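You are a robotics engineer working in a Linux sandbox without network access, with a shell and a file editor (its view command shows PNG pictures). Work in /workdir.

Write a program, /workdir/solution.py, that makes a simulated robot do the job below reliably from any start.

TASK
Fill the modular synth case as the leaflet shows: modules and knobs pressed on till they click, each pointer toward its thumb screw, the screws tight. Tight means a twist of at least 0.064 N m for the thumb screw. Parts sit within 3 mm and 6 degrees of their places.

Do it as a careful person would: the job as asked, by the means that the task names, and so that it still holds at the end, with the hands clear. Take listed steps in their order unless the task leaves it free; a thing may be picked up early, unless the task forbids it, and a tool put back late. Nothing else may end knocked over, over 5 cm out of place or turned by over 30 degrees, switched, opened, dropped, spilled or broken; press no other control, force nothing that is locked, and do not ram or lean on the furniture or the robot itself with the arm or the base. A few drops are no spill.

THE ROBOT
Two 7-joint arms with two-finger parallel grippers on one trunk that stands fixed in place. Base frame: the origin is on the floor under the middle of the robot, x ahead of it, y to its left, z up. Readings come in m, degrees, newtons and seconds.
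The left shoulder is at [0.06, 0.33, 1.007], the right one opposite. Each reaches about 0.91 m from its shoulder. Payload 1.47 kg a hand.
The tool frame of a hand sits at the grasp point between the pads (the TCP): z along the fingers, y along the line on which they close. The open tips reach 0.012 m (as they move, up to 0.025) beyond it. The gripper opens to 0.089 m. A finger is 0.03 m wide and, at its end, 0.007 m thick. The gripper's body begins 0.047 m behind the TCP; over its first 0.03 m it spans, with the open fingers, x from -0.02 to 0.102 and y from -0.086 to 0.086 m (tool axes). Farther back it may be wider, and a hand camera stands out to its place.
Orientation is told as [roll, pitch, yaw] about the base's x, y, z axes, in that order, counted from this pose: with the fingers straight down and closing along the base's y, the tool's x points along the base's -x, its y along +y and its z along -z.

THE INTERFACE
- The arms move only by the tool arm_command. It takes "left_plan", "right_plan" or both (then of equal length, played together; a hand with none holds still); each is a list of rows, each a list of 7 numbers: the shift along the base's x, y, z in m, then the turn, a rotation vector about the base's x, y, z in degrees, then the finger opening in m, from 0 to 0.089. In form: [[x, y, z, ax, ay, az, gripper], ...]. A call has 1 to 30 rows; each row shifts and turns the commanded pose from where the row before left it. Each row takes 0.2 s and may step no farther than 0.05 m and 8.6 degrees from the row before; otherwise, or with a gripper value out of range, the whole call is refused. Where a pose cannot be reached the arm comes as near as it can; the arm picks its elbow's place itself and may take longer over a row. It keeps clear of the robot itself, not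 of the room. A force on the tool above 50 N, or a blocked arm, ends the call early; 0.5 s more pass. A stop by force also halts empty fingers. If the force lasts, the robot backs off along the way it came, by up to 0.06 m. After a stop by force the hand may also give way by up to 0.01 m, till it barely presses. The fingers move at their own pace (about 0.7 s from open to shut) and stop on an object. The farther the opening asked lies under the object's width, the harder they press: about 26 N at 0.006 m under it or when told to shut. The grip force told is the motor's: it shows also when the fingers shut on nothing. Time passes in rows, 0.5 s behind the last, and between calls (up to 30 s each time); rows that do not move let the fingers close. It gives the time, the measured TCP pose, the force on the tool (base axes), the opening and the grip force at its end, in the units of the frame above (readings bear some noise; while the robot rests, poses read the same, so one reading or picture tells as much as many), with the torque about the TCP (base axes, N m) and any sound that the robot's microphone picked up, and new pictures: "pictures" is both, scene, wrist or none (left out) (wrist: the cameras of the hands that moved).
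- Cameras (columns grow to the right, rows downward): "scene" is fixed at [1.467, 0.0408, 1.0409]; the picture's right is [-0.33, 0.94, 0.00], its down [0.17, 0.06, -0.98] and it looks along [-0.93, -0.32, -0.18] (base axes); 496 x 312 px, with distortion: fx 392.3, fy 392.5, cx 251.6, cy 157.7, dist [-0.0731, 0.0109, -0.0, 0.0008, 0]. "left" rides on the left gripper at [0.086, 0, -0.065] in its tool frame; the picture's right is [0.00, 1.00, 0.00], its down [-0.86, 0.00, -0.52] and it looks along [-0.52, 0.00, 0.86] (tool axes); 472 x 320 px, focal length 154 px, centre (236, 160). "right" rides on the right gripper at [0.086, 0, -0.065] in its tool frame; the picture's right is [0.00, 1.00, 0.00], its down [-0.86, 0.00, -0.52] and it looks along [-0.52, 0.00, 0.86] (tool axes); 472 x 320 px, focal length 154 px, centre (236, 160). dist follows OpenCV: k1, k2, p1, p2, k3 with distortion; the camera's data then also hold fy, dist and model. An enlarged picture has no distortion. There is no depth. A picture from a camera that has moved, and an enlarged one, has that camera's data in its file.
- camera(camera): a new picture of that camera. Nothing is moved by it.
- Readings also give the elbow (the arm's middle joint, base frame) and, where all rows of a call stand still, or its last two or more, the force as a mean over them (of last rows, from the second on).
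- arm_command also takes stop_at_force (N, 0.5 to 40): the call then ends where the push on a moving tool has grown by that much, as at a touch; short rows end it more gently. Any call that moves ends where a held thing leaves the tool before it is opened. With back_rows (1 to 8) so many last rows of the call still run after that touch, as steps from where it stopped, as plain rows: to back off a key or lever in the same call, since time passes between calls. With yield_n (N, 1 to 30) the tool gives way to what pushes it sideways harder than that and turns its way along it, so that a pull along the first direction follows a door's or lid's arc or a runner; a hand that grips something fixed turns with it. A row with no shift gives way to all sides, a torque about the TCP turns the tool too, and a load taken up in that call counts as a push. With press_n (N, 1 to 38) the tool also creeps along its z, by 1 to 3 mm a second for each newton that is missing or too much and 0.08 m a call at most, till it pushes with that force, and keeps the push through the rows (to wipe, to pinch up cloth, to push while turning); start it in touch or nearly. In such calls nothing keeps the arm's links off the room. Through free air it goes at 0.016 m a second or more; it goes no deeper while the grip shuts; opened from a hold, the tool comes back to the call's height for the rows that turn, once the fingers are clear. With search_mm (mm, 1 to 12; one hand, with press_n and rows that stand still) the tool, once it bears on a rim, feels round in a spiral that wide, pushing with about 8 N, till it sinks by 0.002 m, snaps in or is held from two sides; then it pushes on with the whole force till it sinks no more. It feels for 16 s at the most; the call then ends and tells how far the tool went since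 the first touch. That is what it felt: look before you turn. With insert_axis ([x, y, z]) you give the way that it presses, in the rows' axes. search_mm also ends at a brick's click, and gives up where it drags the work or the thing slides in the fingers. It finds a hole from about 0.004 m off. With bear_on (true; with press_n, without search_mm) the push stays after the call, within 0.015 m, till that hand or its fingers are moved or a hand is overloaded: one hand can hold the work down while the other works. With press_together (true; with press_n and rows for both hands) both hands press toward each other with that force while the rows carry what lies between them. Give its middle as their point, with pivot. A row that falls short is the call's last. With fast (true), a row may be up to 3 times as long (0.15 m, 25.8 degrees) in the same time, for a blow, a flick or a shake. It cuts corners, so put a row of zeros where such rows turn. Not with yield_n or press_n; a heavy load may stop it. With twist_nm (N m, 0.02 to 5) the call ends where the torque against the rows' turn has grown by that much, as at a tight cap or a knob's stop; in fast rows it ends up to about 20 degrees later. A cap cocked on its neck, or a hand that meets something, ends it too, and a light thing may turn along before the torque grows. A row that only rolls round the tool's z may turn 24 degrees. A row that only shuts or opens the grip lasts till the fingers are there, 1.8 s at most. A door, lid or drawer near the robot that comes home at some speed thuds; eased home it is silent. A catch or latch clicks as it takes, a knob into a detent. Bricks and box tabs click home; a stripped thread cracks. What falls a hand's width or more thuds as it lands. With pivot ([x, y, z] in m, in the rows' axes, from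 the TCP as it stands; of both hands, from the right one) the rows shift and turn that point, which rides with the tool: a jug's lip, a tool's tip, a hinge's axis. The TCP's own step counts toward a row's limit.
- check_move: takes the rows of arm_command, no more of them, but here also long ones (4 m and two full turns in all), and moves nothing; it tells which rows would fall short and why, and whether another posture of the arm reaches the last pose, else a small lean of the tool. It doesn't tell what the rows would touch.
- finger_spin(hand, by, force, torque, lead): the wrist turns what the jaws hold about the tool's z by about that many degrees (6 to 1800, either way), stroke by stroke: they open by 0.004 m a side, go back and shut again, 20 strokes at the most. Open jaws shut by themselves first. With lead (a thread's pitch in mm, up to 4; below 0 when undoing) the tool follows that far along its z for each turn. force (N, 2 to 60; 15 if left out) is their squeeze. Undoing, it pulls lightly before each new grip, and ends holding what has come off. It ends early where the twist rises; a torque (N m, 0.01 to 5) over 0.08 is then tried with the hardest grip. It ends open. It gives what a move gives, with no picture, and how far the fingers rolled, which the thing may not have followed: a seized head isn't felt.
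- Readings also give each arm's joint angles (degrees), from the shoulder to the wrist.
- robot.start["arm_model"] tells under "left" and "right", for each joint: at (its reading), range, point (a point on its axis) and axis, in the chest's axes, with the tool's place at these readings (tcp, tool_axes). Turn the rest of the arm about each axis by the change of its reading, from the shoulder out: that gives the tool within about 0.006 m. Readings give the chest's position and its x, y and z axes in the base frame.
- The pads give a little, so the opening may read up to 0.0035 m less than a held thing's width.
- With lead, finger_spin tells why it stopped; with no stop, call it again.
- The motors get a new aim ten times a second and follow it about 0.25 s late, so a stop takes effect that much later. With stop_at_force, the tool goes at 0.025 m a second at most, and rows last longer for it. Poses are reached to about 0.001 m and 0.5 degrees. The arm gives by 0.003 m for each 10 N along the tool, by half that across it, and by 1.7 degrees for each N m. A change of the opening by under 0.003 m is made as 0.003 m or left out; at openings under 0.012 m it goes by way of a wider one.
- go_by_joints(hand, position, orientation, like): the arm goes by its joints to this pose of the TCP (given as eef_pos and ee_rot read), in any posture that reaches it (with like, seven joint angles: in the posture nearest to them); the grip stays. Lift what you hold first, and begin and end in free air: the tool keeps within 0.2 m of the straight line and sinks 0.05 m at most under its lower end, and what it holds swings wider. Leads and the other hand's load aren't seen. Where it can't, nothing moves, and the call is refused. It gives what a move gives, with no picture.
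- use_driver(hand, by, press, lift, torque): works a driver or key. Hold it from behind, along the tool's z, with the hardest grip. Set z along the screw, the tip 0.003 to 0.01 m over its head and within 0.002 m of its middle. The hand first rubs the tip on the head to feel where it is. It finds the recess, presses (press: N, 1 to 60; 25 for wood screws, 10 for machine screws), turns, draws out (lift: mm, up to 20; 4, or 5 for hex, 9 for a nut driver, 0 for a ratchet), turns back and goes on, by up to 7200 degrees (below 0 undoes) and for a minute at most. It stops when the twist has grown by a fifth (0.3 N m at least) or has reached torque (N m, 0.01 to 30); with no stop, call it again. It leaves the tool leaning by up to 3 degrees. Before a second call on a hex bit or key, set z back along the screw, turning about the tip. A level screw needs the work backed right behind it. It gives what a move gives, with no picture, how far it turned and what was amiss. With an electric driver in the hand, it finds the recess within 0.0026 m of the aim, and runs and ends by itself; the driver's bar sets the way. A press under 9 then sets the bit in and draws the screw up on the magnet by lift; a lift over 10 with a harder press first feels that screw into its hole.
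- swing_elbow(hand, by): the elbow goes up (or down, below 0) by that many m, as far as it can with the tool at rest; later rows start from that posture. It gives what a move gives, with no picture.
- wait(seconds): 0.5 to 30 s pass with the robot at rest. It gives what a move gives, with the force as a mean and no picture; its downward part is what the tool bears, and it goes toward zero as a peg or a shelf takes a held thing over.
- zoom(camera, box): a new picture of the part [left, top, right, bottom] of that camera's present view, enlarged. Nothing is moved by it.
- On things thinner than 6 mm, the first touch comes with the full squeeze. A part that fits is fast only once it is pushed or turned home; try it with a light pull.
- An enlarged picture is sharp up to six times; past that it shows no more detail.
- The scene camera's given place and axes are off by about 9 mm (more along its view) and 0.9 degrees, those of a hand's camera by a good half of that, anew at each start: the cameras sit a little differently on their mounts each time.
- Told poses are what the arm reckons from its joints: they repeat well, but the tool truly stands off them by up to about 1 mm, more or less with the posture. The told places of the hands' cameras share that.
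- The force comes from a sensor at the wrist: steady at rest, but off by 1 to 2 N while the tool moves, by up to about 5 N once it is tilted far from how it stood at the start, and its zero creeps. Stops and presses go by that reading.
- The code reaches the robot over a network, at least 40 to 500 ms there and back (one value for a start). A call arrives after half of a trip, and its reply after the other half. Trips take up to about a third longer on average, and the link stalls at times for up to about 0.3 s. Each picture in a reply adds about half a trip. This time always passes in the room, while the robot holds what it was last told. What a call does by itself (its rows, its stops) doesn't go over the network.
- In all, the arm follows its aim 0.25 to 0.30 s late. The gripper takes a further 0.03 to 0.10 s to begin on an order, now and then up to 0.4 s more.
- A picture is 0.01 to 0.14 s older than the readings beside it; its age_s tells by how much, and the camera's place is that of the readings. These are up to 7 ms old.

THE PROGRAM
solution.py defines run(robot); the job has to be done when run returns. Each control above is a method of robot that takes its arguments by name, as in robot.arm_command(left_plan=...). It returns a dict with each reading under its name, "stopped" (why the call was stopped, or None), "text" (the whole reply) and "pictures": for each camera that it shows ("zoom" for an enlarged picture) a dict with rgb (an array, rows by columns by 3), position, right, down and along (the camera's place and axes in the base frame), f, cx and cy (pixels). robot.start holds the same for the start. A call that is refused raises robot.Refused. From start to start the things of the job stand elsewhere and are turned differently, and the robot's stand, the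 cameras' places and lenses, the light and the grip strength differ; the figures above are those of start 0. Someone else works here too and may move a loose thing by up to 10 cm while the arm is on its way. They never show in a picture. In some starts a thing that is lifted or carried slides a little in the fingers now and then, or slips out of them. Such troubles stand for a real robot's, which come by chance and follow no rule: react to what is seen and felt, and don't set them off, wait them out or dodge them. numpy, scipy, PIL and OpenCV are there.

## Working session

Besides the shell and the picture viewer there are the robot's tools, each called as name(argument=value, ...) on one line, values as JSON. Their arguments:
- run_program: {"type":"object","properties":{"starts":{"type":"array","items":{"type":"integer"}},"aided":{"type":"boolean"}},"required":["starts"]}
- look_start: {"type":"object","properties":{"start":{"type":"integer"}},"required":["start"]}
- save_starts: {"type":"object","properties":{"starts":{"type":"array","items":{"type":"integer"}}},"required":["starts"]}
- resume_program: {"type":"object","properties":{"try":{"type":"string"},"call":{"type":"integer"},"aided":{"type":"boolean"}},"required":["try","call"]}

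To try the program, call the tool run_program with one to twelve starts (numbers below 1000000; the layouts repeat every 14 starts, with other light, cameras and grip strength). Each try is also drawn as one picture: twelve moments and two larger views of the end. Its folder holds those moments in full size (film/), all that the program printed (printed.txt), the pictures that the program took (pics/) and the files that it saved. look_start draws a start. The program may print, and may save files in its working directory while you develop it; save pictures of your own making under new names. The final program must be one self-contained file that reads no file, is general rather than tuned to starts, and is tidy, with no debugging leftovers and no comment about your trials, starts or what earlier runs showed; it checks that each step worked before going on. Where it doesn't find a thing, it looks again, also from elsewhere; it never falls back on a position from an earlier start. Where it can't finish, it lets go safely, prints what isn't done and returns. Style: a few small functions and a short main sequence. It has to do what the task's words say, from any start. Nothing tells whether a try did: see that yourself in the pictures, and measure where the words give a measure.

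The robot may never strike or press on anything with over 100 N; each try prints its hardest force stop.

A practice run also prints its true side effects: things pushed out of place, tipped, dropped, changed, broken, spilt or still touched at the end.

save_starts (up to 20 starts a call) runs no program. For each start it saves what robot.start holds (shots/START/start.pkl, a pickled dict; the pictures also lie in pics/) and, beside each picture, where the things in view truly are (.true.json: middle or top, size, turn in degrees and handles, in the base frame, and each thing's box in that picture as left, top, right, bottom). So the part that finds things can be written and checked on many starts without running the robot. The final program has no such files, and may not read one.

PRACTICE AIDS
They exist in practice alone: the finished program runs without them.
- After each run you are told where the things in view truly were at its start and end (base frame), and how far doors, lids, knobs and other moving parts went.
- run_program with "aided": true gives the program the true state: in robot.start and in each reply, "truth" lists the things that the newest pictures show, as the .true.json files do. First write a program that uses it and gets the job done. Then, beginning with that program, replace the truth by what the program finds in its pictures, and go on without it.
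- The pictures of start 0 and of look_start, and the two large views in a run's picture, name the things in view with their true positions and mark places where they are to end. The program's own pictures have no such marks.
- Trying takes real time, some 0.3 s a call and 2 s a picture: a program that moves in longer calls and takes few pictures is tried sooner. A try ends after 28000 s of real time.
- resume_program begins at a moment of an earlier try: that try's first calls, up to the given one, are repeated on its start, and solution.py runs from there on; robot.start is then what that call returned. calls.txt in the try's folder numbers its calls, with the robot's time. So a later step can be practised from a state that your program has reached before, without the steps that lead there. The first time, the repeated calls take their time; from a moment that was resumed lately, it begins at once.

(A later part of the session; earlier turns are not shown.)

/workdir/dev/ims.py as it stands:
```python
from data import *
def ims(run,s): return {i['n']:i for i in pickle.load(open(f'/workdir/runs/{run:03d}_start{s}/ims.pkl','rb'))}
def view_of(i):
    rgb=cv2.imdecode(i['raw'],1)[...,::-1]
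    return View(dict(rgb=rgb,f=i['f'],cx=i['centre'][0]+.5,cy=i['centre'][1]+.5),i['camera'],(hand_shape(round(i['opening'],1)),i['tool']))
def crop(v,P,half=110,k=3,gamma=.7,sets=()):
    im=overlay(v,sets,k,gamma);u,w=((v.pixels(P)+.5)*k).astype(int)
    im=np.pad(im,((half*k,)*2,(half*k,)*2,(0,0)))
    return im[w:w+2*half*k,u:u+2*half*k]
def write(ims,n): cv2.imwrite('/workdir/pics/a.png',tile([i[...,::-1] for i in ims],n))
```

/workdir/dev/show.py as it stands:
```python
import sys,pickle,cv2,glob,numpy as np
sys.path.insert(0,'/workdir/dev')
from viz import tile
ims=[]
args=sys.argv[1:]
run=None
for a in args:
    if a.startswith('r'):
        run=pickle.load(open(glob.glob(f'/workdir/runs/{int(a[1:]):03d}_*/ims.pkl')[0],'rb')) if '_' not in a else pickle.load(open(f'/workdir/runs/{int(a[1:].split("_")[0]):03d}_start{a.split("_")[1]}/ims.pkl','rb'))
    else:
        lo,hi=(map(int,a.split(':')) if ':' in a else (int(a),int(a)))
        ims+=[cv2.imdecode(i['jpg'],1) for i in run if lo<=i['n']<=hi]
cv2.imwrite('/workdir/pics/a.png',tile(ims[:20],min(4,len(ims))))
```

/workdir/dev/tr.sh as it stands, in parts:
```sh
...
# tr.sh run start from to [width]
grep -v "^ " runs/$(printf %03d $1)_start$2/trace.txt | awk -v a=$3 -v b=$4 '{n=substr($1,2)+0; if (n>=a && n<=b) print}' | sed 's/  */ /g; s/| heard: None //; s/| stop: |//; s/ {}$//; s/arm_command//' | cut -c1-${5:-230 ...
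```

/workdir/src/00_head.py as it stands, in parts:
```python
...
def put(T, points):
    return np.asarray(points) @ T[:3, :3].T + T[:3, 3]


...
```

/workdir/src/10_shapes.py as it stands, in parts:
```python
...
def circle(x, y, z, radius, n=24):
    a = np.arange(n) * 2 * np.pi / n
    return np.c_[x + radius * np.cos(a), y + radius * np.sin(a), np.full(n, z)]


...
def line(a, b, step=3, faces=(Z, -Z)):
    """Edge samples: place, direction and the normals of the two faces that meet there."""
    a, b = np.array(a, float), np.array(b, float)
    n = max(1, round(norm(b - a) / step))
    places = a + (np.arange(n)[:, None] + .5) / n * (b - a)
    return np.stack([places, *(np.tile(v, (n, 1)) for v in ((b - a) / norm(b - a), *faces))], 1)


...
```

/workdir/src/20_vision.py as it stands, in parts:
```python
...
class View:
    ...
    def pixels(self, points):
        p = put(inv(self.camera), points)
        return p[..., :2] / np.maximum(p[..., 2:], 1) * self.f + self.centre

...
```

View /workdir/pics/a.png

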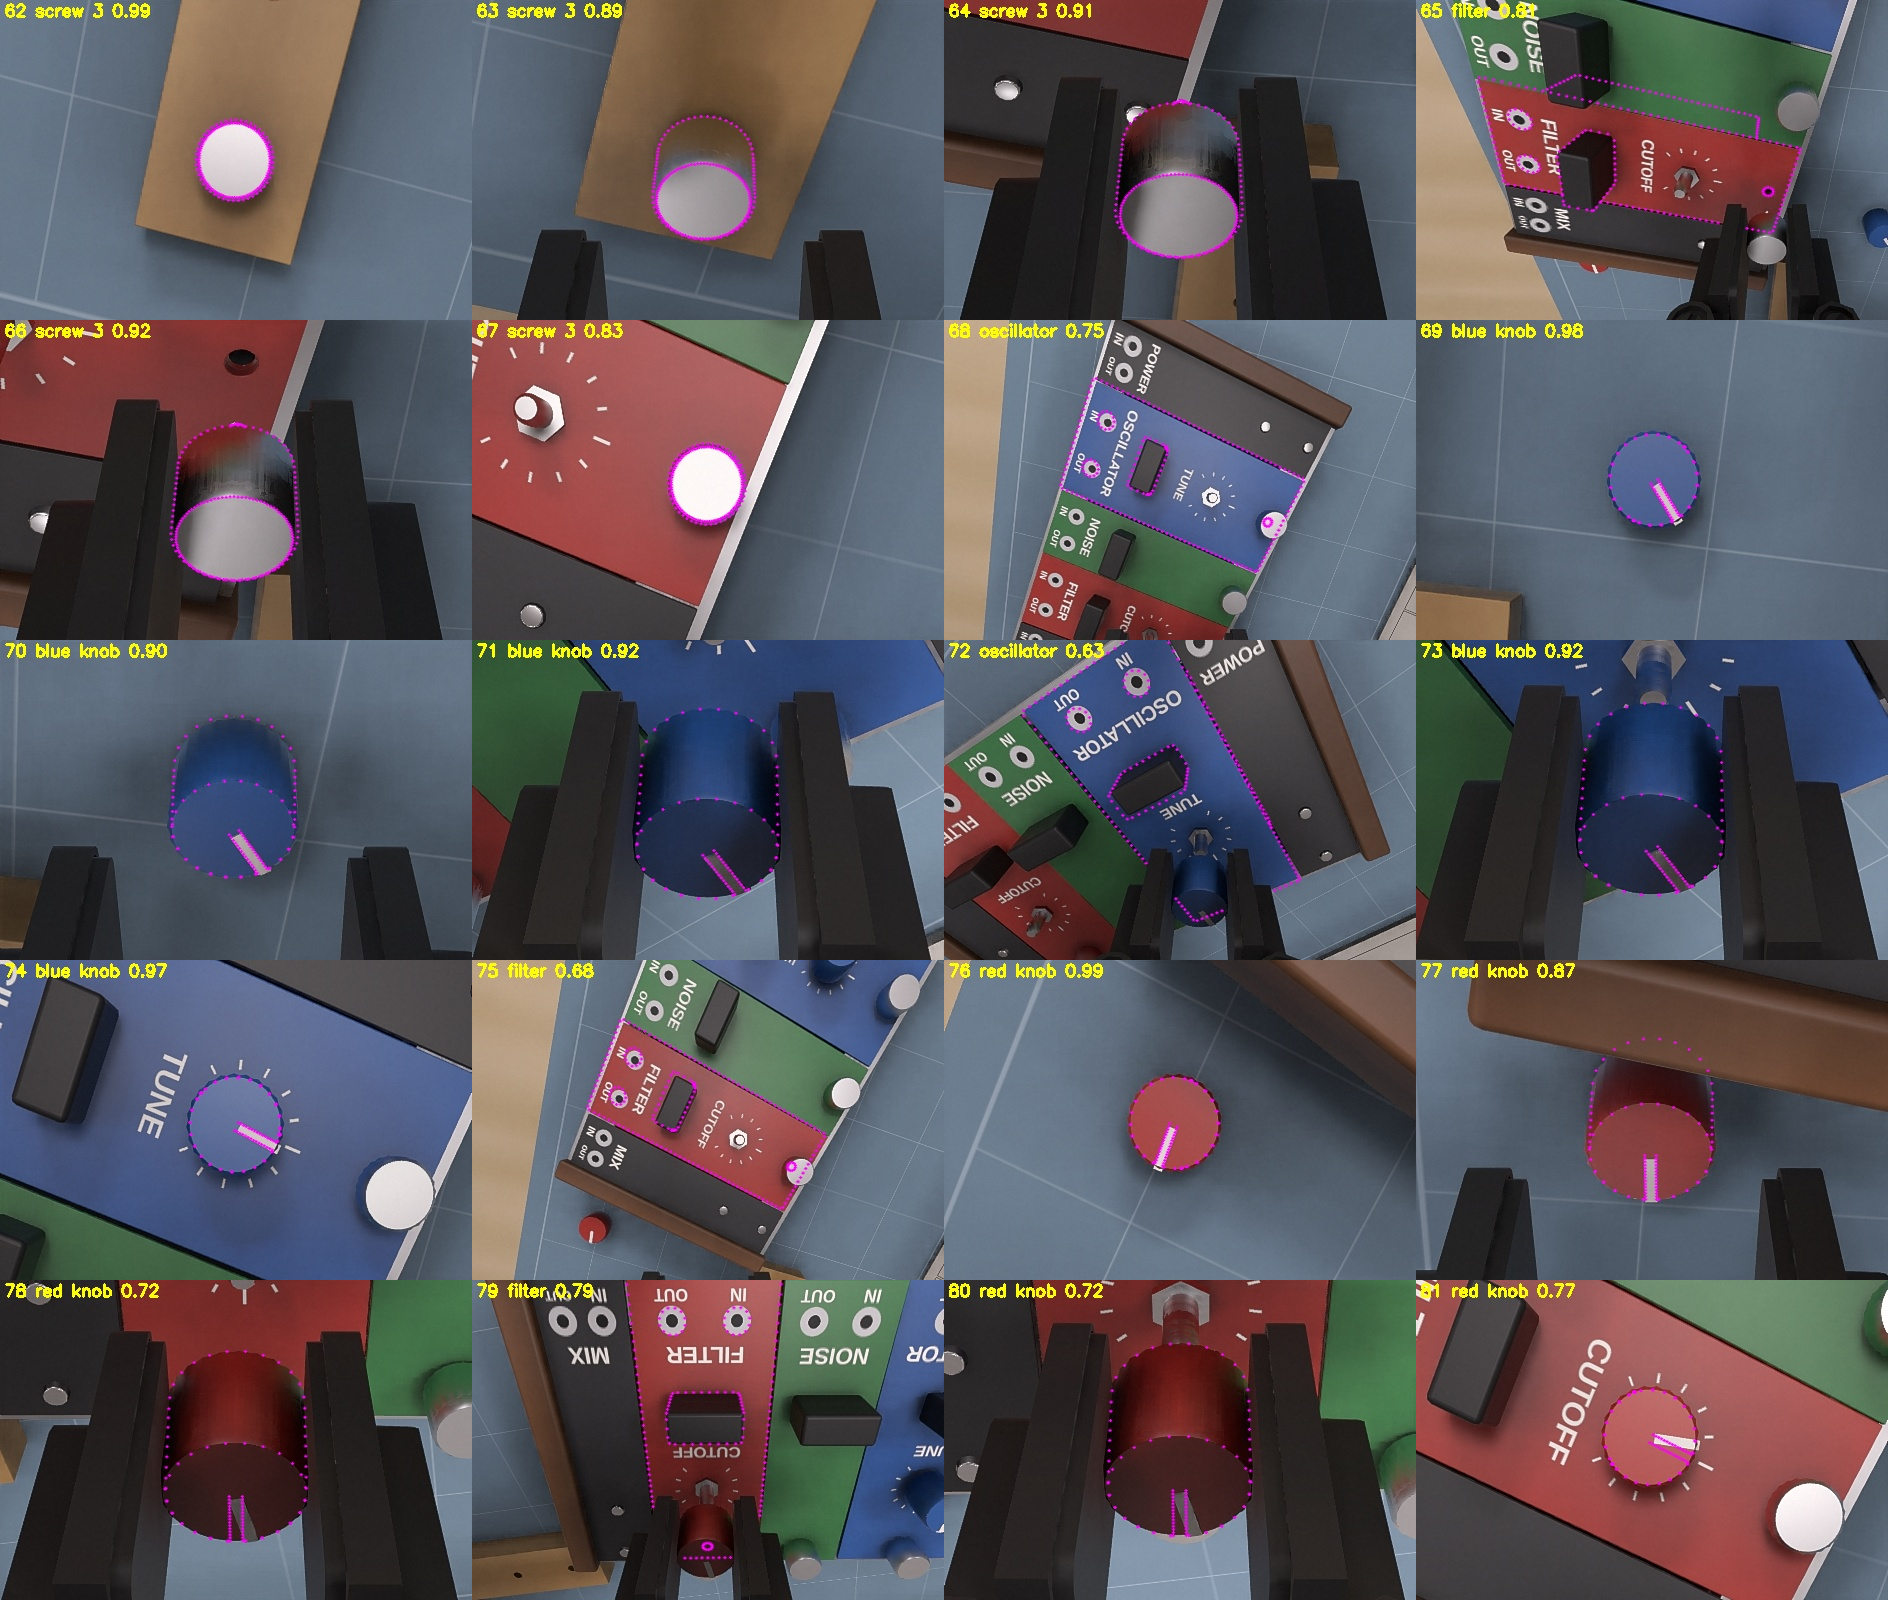

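```bash
cd /workdir; python dev/show.py r17_7 76:95; awk '/snap_on blue knob/{f=1} f' runs/017_start7/trace.txt | grep -v "^ " | sed 's/  */ /g; s/| heard: None //; s/| stop: |//; s/ {}$//; s/arm_command//' | cut -c1-260 | head -70
```

```text
[353 t1019] snap_on blue knob q [ 2. 24. 2. 106. -1. 34. 1.]
[353 t1019] locate oscillator q [ 2. 24. 2. 106. -1. 34. 1.]
[355 t1021] fit 74 oscillator 0.95 [ 693. -182.7 762.4] d [ 0.7 -0.1 0.1 -0.2 -0.1 -0.8]
[355 t1021] locate blue knob q [ 8. 16. 5. 116. -3. 33. 2.]
[357 t1024] fit 75 blue knob 0.90 [ 521.5 -346.7 738. ] d [ 1.7 0.8 0.3 0. -0. -16.7]
[357 t1024] plan blue knob w20 c0.75 t0@62 > t1@-6 oscillator [ 710.5 -183.5 798.9] True 0.4s
[362 t1034] fit 76 blue knob 0.80 [ 521.1 -346.6 738.3] d [-0.4 0.1 0.3 -0. 0. -0.1]
[368 t1045] fit 77 blue knob held 0.89 [ 710.5 -183.3 822.6] d [-0.4 0.2 -0.5 0.4 0.5 0.9]
[371 t1048] fit 78 oscillator 0.92 [ 691.2 -182.1 762.4] d [-1.7 0.6 -0. 0. 0.1 0.1]
[372 t1048] fit 79 blue knob held 0.92 [ 710.5 -183.4 803.7] d [-0.3 0.1 -0.2 0.3 0.5 0.9]
[374 t1052] *  {'stop_at_force': 3} | stop: stopped in row 6 : touch F [1.4, -0.4, -0.3] T [0.11, 0.11, 0.01] p [0.7093, -0.1831, 0.8044] w 0.0196 q [21.6, 48.1, -12.5, 74.8, 9.7, 56.3, 27.7]
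[375 t1054] *  {'stop_at_force': 25} | stop: stopped in row 7 : touch | heard: snap F [2.1, 0.0, -4.6] T [0.04, -0.12, -0.04] p [0.7106, -0.1834, 0.7973] w 0.0196 q [21.5, 48.8, -12.4, 74.8, 9.7, 55.4, 27.8]
[375 t1054] let_go q [ 22. 49. -12. 75. 10. 55. 28.]
[376 t1055] *  {'yield_n': 2} | stop: F [4.7, -0.3, -5.3] T [0.08, -0.12, -0.04] p [0.7106, -0.1834, 0.7973] w 0.0196 q [21.6, 48.7, -12.4, 75.1, 9.6, 55.2, 27.8]
[379 t1059] locate blue knob q [ 21. 46. -12. 72. 9. 61. 28.]
[381 t1061] fit 80 blue knob 0.98 [ 711.3 -183.2 781.7] d [ 0.7 0.1 4.3 0.8 -0.6 0. ]
[381 t1061] snap_on red knob q [ 20. 21. -7. 111. 4. 34. -3.]
[381 t1061] locate filter q [ 20. 21. -7. 111. 4. 34. -3.]
[383 t1063] fit 81 filter 1.00 [ 688.8 -279.2 762. ] d [-0.5 -0.3 0.1 0.1 0. -0.8]
[383 t1063] locate red knob q [ 15. 14. -11. 120. 5. 31. -4.]
[385 t1066] fit 82 red knob 0.89 [545.6 -91.2 737.9] d [ 1.8 1.2 1.1 0.3 0.1 -4. ]
[385 t1066] plan red knob w20 c0.75 t0@46 > t1@-7 filter [ 706.1 -280. 798.6] True 0.2s
[390 t1074] fit 83 red knob 0.77 [545.3 -91.5 738.1] d [-0.3 -0.3 0.2 -0. -0. 0.5]
[396 t1086] fit 84 red knob held 0.89 [ 704.9 -279.7 822.4] d [-1.3 0.1 -0.3 0.3 1. 0.2]
[398 t1088] fit 85 filter 0.87 [ 687.2 -279.1 762.1] d [-1.6 0.2 0.1 0. -0. 0.3]
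[399 t1088] fit 86 red knob held 0.91 [ 710.2 -280.5 806.5] d [ 3.3 -0.2 2.9 0.3 3.8 -0. ]
[401 t1091] *  {'stop_at_force': 3} | stop: stopped in row 4 : touch F [0.1, -0.3, 0.8] T [0.08, 0.12, 0.01] p [0.7011, -0.2798, 0.8104] w 0.02 q [15.0, 40.1, -12.9, 88.8, 9.7, 46.5, 2.2]
[402 t1094] *  {'stop_at_force': 25} | stop: stopped in row 8 : touch F [0.0, -0.5, 0.1] T [0.08, 0.04, 0.01] p [0.7024, -0.2801, 0.8035] w 0.0196 q [14.9, 40.7, -12.6, 89.4, 9.6, 44.8, 1.7]
[403 t1100] *  {'press_n': 32, 'search_mm': 3, 'insert_axis': [0, 0, -1]} | stop: stopped in row 2 : it sank and bears again, or is held from two sides F [0.2, -0.5, 1.5] T [0.08, 0.1, 0.0] p [0.6955, -0.2809, 0.7967] w 0.0196 q [14.6, 39.7, -12.1, 92.2, 9.8, 
[404 t1102] *  {'stop_at_force': 32} | stop: stopped in row 6 : touch F [-1.2, -0.8, 3.4] T [0.1, 0.14, 0.02] p [0.6962, -0.2807, 0.7965] w 0.0196 q [14.3, 40.2, -11.9, 91.2, 9.6, 43.6, 1.4]
[404 t1102] !! TROUBLE the red knob did not click
[404 t1102] recover q [ 14. 40. -12. 91. 10. 44. 1.]
[408 t1109] set_down q [ 28. 18. -2. 117. 1. 40. -4.]
[409 t1114] *  {'stop_at_force': 3} | stop: stopped in row 19 : touch F [0.4, -0.6, 0.1] T [0.11, 0.08, 0.01] p [0.5407, -0.0926, 0.7568] w 0.0196 q [28.4, 28.5, -2.0, 118.2, 1.1, 28.3, -4.4]
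[409 t1114] let_go q [ 28. 28. -2. 118. 1. 28. -4.]
[410 t1115] *  {'yield_n': 2} | stop: F [0.5, -0.5, 0.6] T [0.12, 0.1, 0.01] p [0.5407, -0.0926, 0.7568] w 0.0196 q [28.3, 28.5, -2.0, 118.2, 1.1, 28.4, -4.4]
[413 t1118] let_go q [ 28. 18. -2. 117. 0. 40. -4.]
[414 t1120] *  {'yield_n': 2} | stop: F [0.3, -0.7, 0.0] T [0.11, 0.07, 0.01] p [0.5403, -0.0929, 0.8405] w 0.0283 q [28.3, 18.4, -2.0, 116.8, 0.3, 39.8, -3.9]
[416 t1122] snap_on red knob q [ 28. 16. -2. 116. 0. 43. -4.]
[416 t1122] locate filter q [ 28. 16. -2. 116. 0. 43. -4.]
[418 t1124] fit 87 filter 0.99 [ 688.9 -279.2 762.2] d [ 1.7 -0.1 0.1 -0.1 0.3 -0.3]
[418 t1124] locate red knob q [ 15. 14. -11. 120. 5. 31. -4.]
[420 t1126] fit 88 red knob 0.82 [548.3 -83.7 737.9] d [ 4.4 7.3 -2.5 0.3 0.4 30.2]
[420 t1126] plan red knob w20 c0.75 t0@86 > t1@-10 filter [ 706.4 -280. 798.8] True 0.2s
[426 t1136] fit 89 red knob 0.83 [548.1 -84. 738.1] d [-0.2 -0.3 0.3 -0. 0. -0.7]
[432 t1144] fit 90 red knob held 0.90 [ 706.3 -279.9 823.5] d [-0.5 0.1 0.9 0.3 3. -0.5]
[436 t1149] fit 91 filter 0.83 [ 686.6 -278.9 762.4] d [-2.4 0.3 0.1 0. 0. -0. ]
[437 t1149] fit 92 red knob held 0.89 [ 707.3 -280. 803.4] d [ 0.8 -0. 0.1 -0.1 -3. -0.3]
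[440 t1153] *  {'stop_at_force': 3} | stop: stopped in row 5 : touch F [0.5, -0.6, 0.2] T [0.1, 0.09, 0.01] p [0.7048, -0.2798, 0.8112] w 0.02 q [12.3, 44.0, -10.8, 80.3, 8.8, 55.7, 1.9]
[441 t1156] *  {'stop_at_force': 25} | stop: stopped in row 9 : touch F [0.5, -0.3, 1.5] T [0.1, 0.1, 0.0] p [0.7051, -0.2794, 0.8027] w 0.0196 q [12.7, 44.7, -10.9, 80.7, 8.2, 54.4, 2.5]
[442 t1168] *  {'press_n': 32, 'search_mm': 3, 'insert_axis': [0, 0, -1]} | stop: stopped in row 2 : it sank and bears again, or is held from two sides F [0.6, -0.8, 2.2] T [0.11, 0.1, 0.0] p [0.6952, -0.2803, 0.7972] w 0.0196 q [13.0, 45.6, -11.0, 79.4, 6.4, 
[443 t1170] *  {'stop_at_force': 32} | stop: stopped in row 7 : touch F [-1.1, -0.5, 3.1] T [0.07, 0.11, 0.02] p [0.6987, -0.2811, 0.7958] w 0.0196 q [12.5, 45.7, -10.6, 79.6, 6.9, 56.6, 2.9]
[443 t1170] !! TROUBLE the red knob did not click
[443 t1170] recover q [ 12. 46. -11. 80. 7. 57. 3.]
[447 t1177] set_down q [ 27. 22. -0. 110. -0. 48. -4.]
[448 t1181] *  {'stop_at_force': 3} | stop: stopped in row 19 : touch F [0.2, -0.4, 0.0] T [0.05, 0.06, 0.01] p [0.5445, -0.0909, 0.7558] w 0.0196 q [26.5, 31.3, -0.2, 111.8, -0.3, 37.0, -4.2]
[448 t1181] let_go q [ 26. 31. -0. 112. -0. 37. -4.]
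[449 t1182] *  {'yield_n': 2} | stop: F [0.5, -0.2, 0.0] T [0.02, 0.09, 0.01] p [0.5446, -0.0908, 0.7558] w 0.0196 q [26.5, 31.3, -0.2, 111.8, -0.3, 37.0, -4.2]
[452 t1186] let_go q [ 26. 22. 0. 110. -0. 48. -4.]
[453 t1187] *  {'yield_n': 2} | stop: F [0.2, -0.1, 0.0] T [0.03, 0.05, 0.01] p [0.5443, -0.091, 0.8394] w 0.0289 q [26.3, 22.1, 0.1, 110.1, -0.4, 47.9, -4.2]
[455 t1189] snap_on red knob q [ 26. 20. 0. 109. -0. 51. -4.]
[455 t1189] locate filter q [ 26. 20. 0. 109. -0. 51. -4.]
[457 t1191] fit 93 filter 0.99 [ 688.7 -278.6 762.2] d [ 2.2 0.3 -0.2 0. 0.1 0.3]
[457 t1191] locate red knob q [ 14. 13. -9. 121. 4. 31. -3.]
[459 t1194] fit 94 red knob 0.88 [543.7 -91. 737.9] d [-1. -0.2 0.3 0.2 -0.1 -3.4]
[459 t1194] plan red knob w20 c0.75 t0@64 > t1@-11 filter [ 706.3 -279.4 798.7] True 0.2s
[463 t1200] fit 95 red knob 0.87 [543.2 -91.3 738.2] d [-0.5 -0.3 0.3 -0. 0. -0.1]
[468 t1208] *  {} | stop: stopped in row 5 : the held thing left the tool F [0.6, -0.7, 0.1] T [0.13, 0.11, 0.01] p [0.6656, -0.2078, 0.8447] w 0.0 q [16.3, 35.3, -6.4, 88.5, 4.7, 56.0, 1.7]
[468 t1208] !! TROUBLE a move was stopped in row 5 (right hand): the held thing left the tool; the commanded pose is now the measured one
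[468 t1208] recover q [16. 35. -6. 88. 5. 56. 2.]
```

View /workdir/pics/a.png

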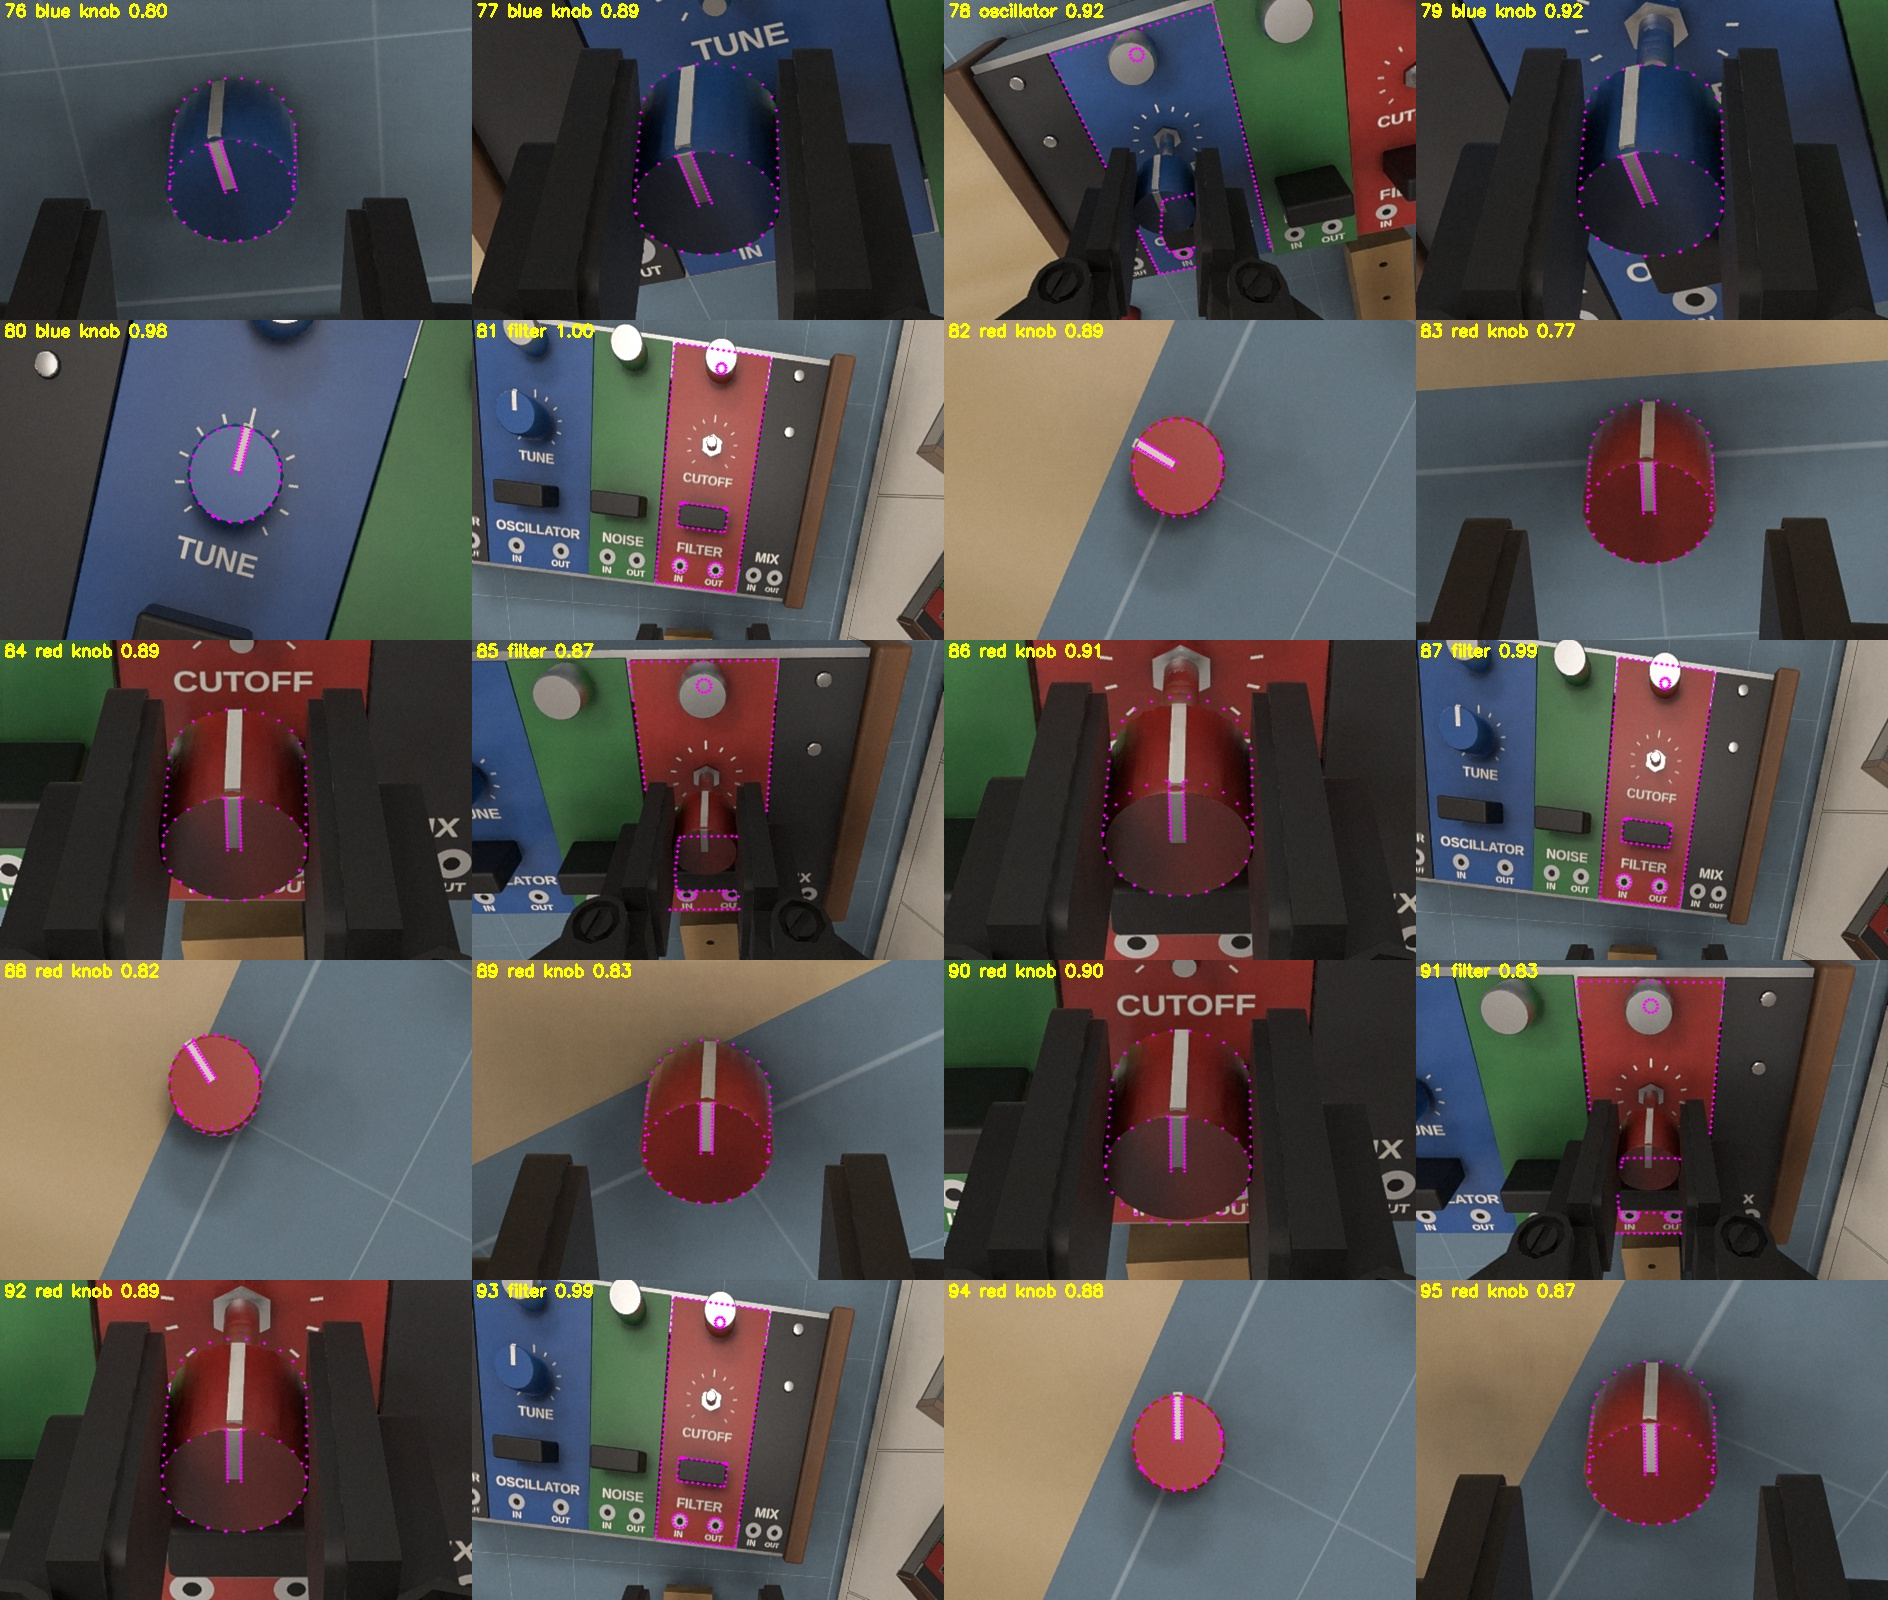

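```bash
cd /workdir; cat dev/lib.py dev/viz.py; cat > dev/t.py <<'E'
from ims import *
I=ims(17,7);out=[]
for n in (81,85,87,91):
    i=I[n];v=view_of(i);T=i['T'];T0=i['places']['filter']
    P=put(T,(0,18,32))
    def sets(T): return [put(T,circle(0,18,46,3,40)),put(T,circle(0,18,31.7,12,60)),put(T,circle(0,56,44.7,7.3,40)),put(T,line((-25,64.25,31.7),(25,64.25,31.7),1)[:,0])]
    print(n,i['camera'][:3,3],i['tool'][:3,3],put(T,(0,18,32)),put(T0,(0,18,32)))
    im=np.ascontiguousarray(cv2.resize(v.rgb.astype(np.uint8),None,fx=2,fy=2,interpolation=cv2.INTER_CUBIC))
    for TT,c in((T,(255,0,255)),(T0,(0,255,255))):
        for s in sets(TT):
            for u,w in (v.pixels(s)+.5)*2-.5: cv2.circle(im,(int(u*8),int(w*8)),5,c,-1,cv2.LINE_AA,3)
    out.append(im)
cv2.imwrite('/workdir/pics/a.png',np.vstack([np.hstack(out[:2]),np.hstack(out[2:])])[...,::-1])
E
python dev/t.py
```

```text
import sys, glob, pickle, time, json
sys.path.insert(0, '/workdir/dev')
for f in sorted(glob.glob('/workdir/src/*.py')):
    exec(compile(open(f).read(), f, 'exec'))
from viz import tile, save
np.set_printoptions(precision=2, suppress=True, linewidth=200)
MOUNT0 = pose((86, 0, -65), Rotation.from_matrix(np.transpose([Y, (-.8556, 0, -.5176), (-.5176, 0, .8556)])).as_matrix())
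def overlay(view, sets, k=2, gamma=1.):
    im = cv2.resize(np.clip(255 * (view.rgb / 255) ** gamma, 0, 255).astype(np.uint8), None, fx=k, fy=k, interpolation=cv2.INTER_CUBIC)
    for P, c in zip(sets, [(255, 0, 255), (0, 255, 0), (255, 255, 0), (0, 255, 255)] * 9):
        for u, v in (view.pixels(P) + .5) * k - .5:
            if abs(u) < 5000 and abs(v) < 5000:
                cv2.circle(im, (int(u * 8), int(v * 8)), 7, c, -1, cv2.LINE_AA, 3)
    return im
import numpy as np, cv2, pickle, sys
def proj(c,P):
    d=np.asarray(P)-c['position'];z=d@c['along']
    return np.stack([c['cx']+c['f']*(d@c['right'])/z,c['cy']+c['f']*(d@c['down'])/z],-1)
def rect(c,O,ex,ey,xr,yr,res,grid=.01,gain=1.0):
    xs=np.arange(xr[0],xr[1],res);ys=np.arange(yr[0],yr[1],res)
    X,Y=np.meshgrid(xs,ys)
    P=np.asarray(O)+X[...,None]*np.asarray(ex)+Y[...,None]*np.asarray(ey)
    uv=(proj(c,P)-.5).astype(np.float32)
    im=cv2.remap(c['rgb'],uv[...,0],uv[...,1],cv2.INTER_CUBIC)
    im=np.clip(255*(im/255.)**(1/gain),0,255).astype(np.uint8)
    if grid:
        ov=im.copy()
        for g in np.arange(np.ceil(xr[0]/grid),xr[1]/grid):
            u=int(round((g*grid-xr[0])/res));cv2.line(ov,(u,0),(u,len(ys)),(255,255,0),1)
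        for g in np.arange(np.ceil(yr[0]/grid),yr[1]/grid):
            v=int(round((g*grid-yr[0])/res));cv2.line(ov,(0,v),(len(xs),v),(255,255,0),1)
        im=cv2.addWeighted(im,.75,ov,.25,0)
        for g in np.arange(np.ceil(xr[0]/grid),xr[1]/grid):
            u=int(round((g*grid-xr[0])/res));cv2.putText(im,'%d'%round(g*grid*1000),(u-8,10),0,.33,(255,0,255),1)
        for g in np.arange(np.ceil(yr[0]/grid),yr[1]/grid):
            v=int(round((g*grid-yr[0])/res));cv2.putText(im,'%d'%round(g*grid*1000),(0,v+3),0,.33,(255,0,255),1)
    return im
def tile(ims,cols):
    h=max(i.shape[0] for i in ims);w=max(i.shape[1] for i in ims)
    rows=-(-len(ims)//cols);W=np.zeros((rows*h,cols*w,3),np.uint8)
    for k,i in enumerate(ims): W[k//cols*h:k//cols*h+i.shape[0],k%cols*w:k%cols*w+i.shape[1]]=i
    return W
def save(name,im): cv2.imwrite(name,im[...,::-1])
81 [ 677.22 -284.32  964.26] [ 616.6 -285.5  880.6] [ 706.65 -280.1   768.31] [ 707.16 -279.58  768.22]
85 [ 784.88 -287.69  891.16] [ 707.5 -280.3  823.1] [ 705.05 -279.86  768.39] [ 706.65 -280.1   768.31]
87 [ 675.53 -284.42  963.14] [ 614.6 -285.3  879.7] [ 706.81 -280.08  768.46] [ 705.05 -279.86  768.39]
91 [ 781.21 -286.38  891.93] [ 705.8 -279.9  821.6] [ 704.45 -279.82  768.59] [ 706.81 -280.08  768.46]
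```

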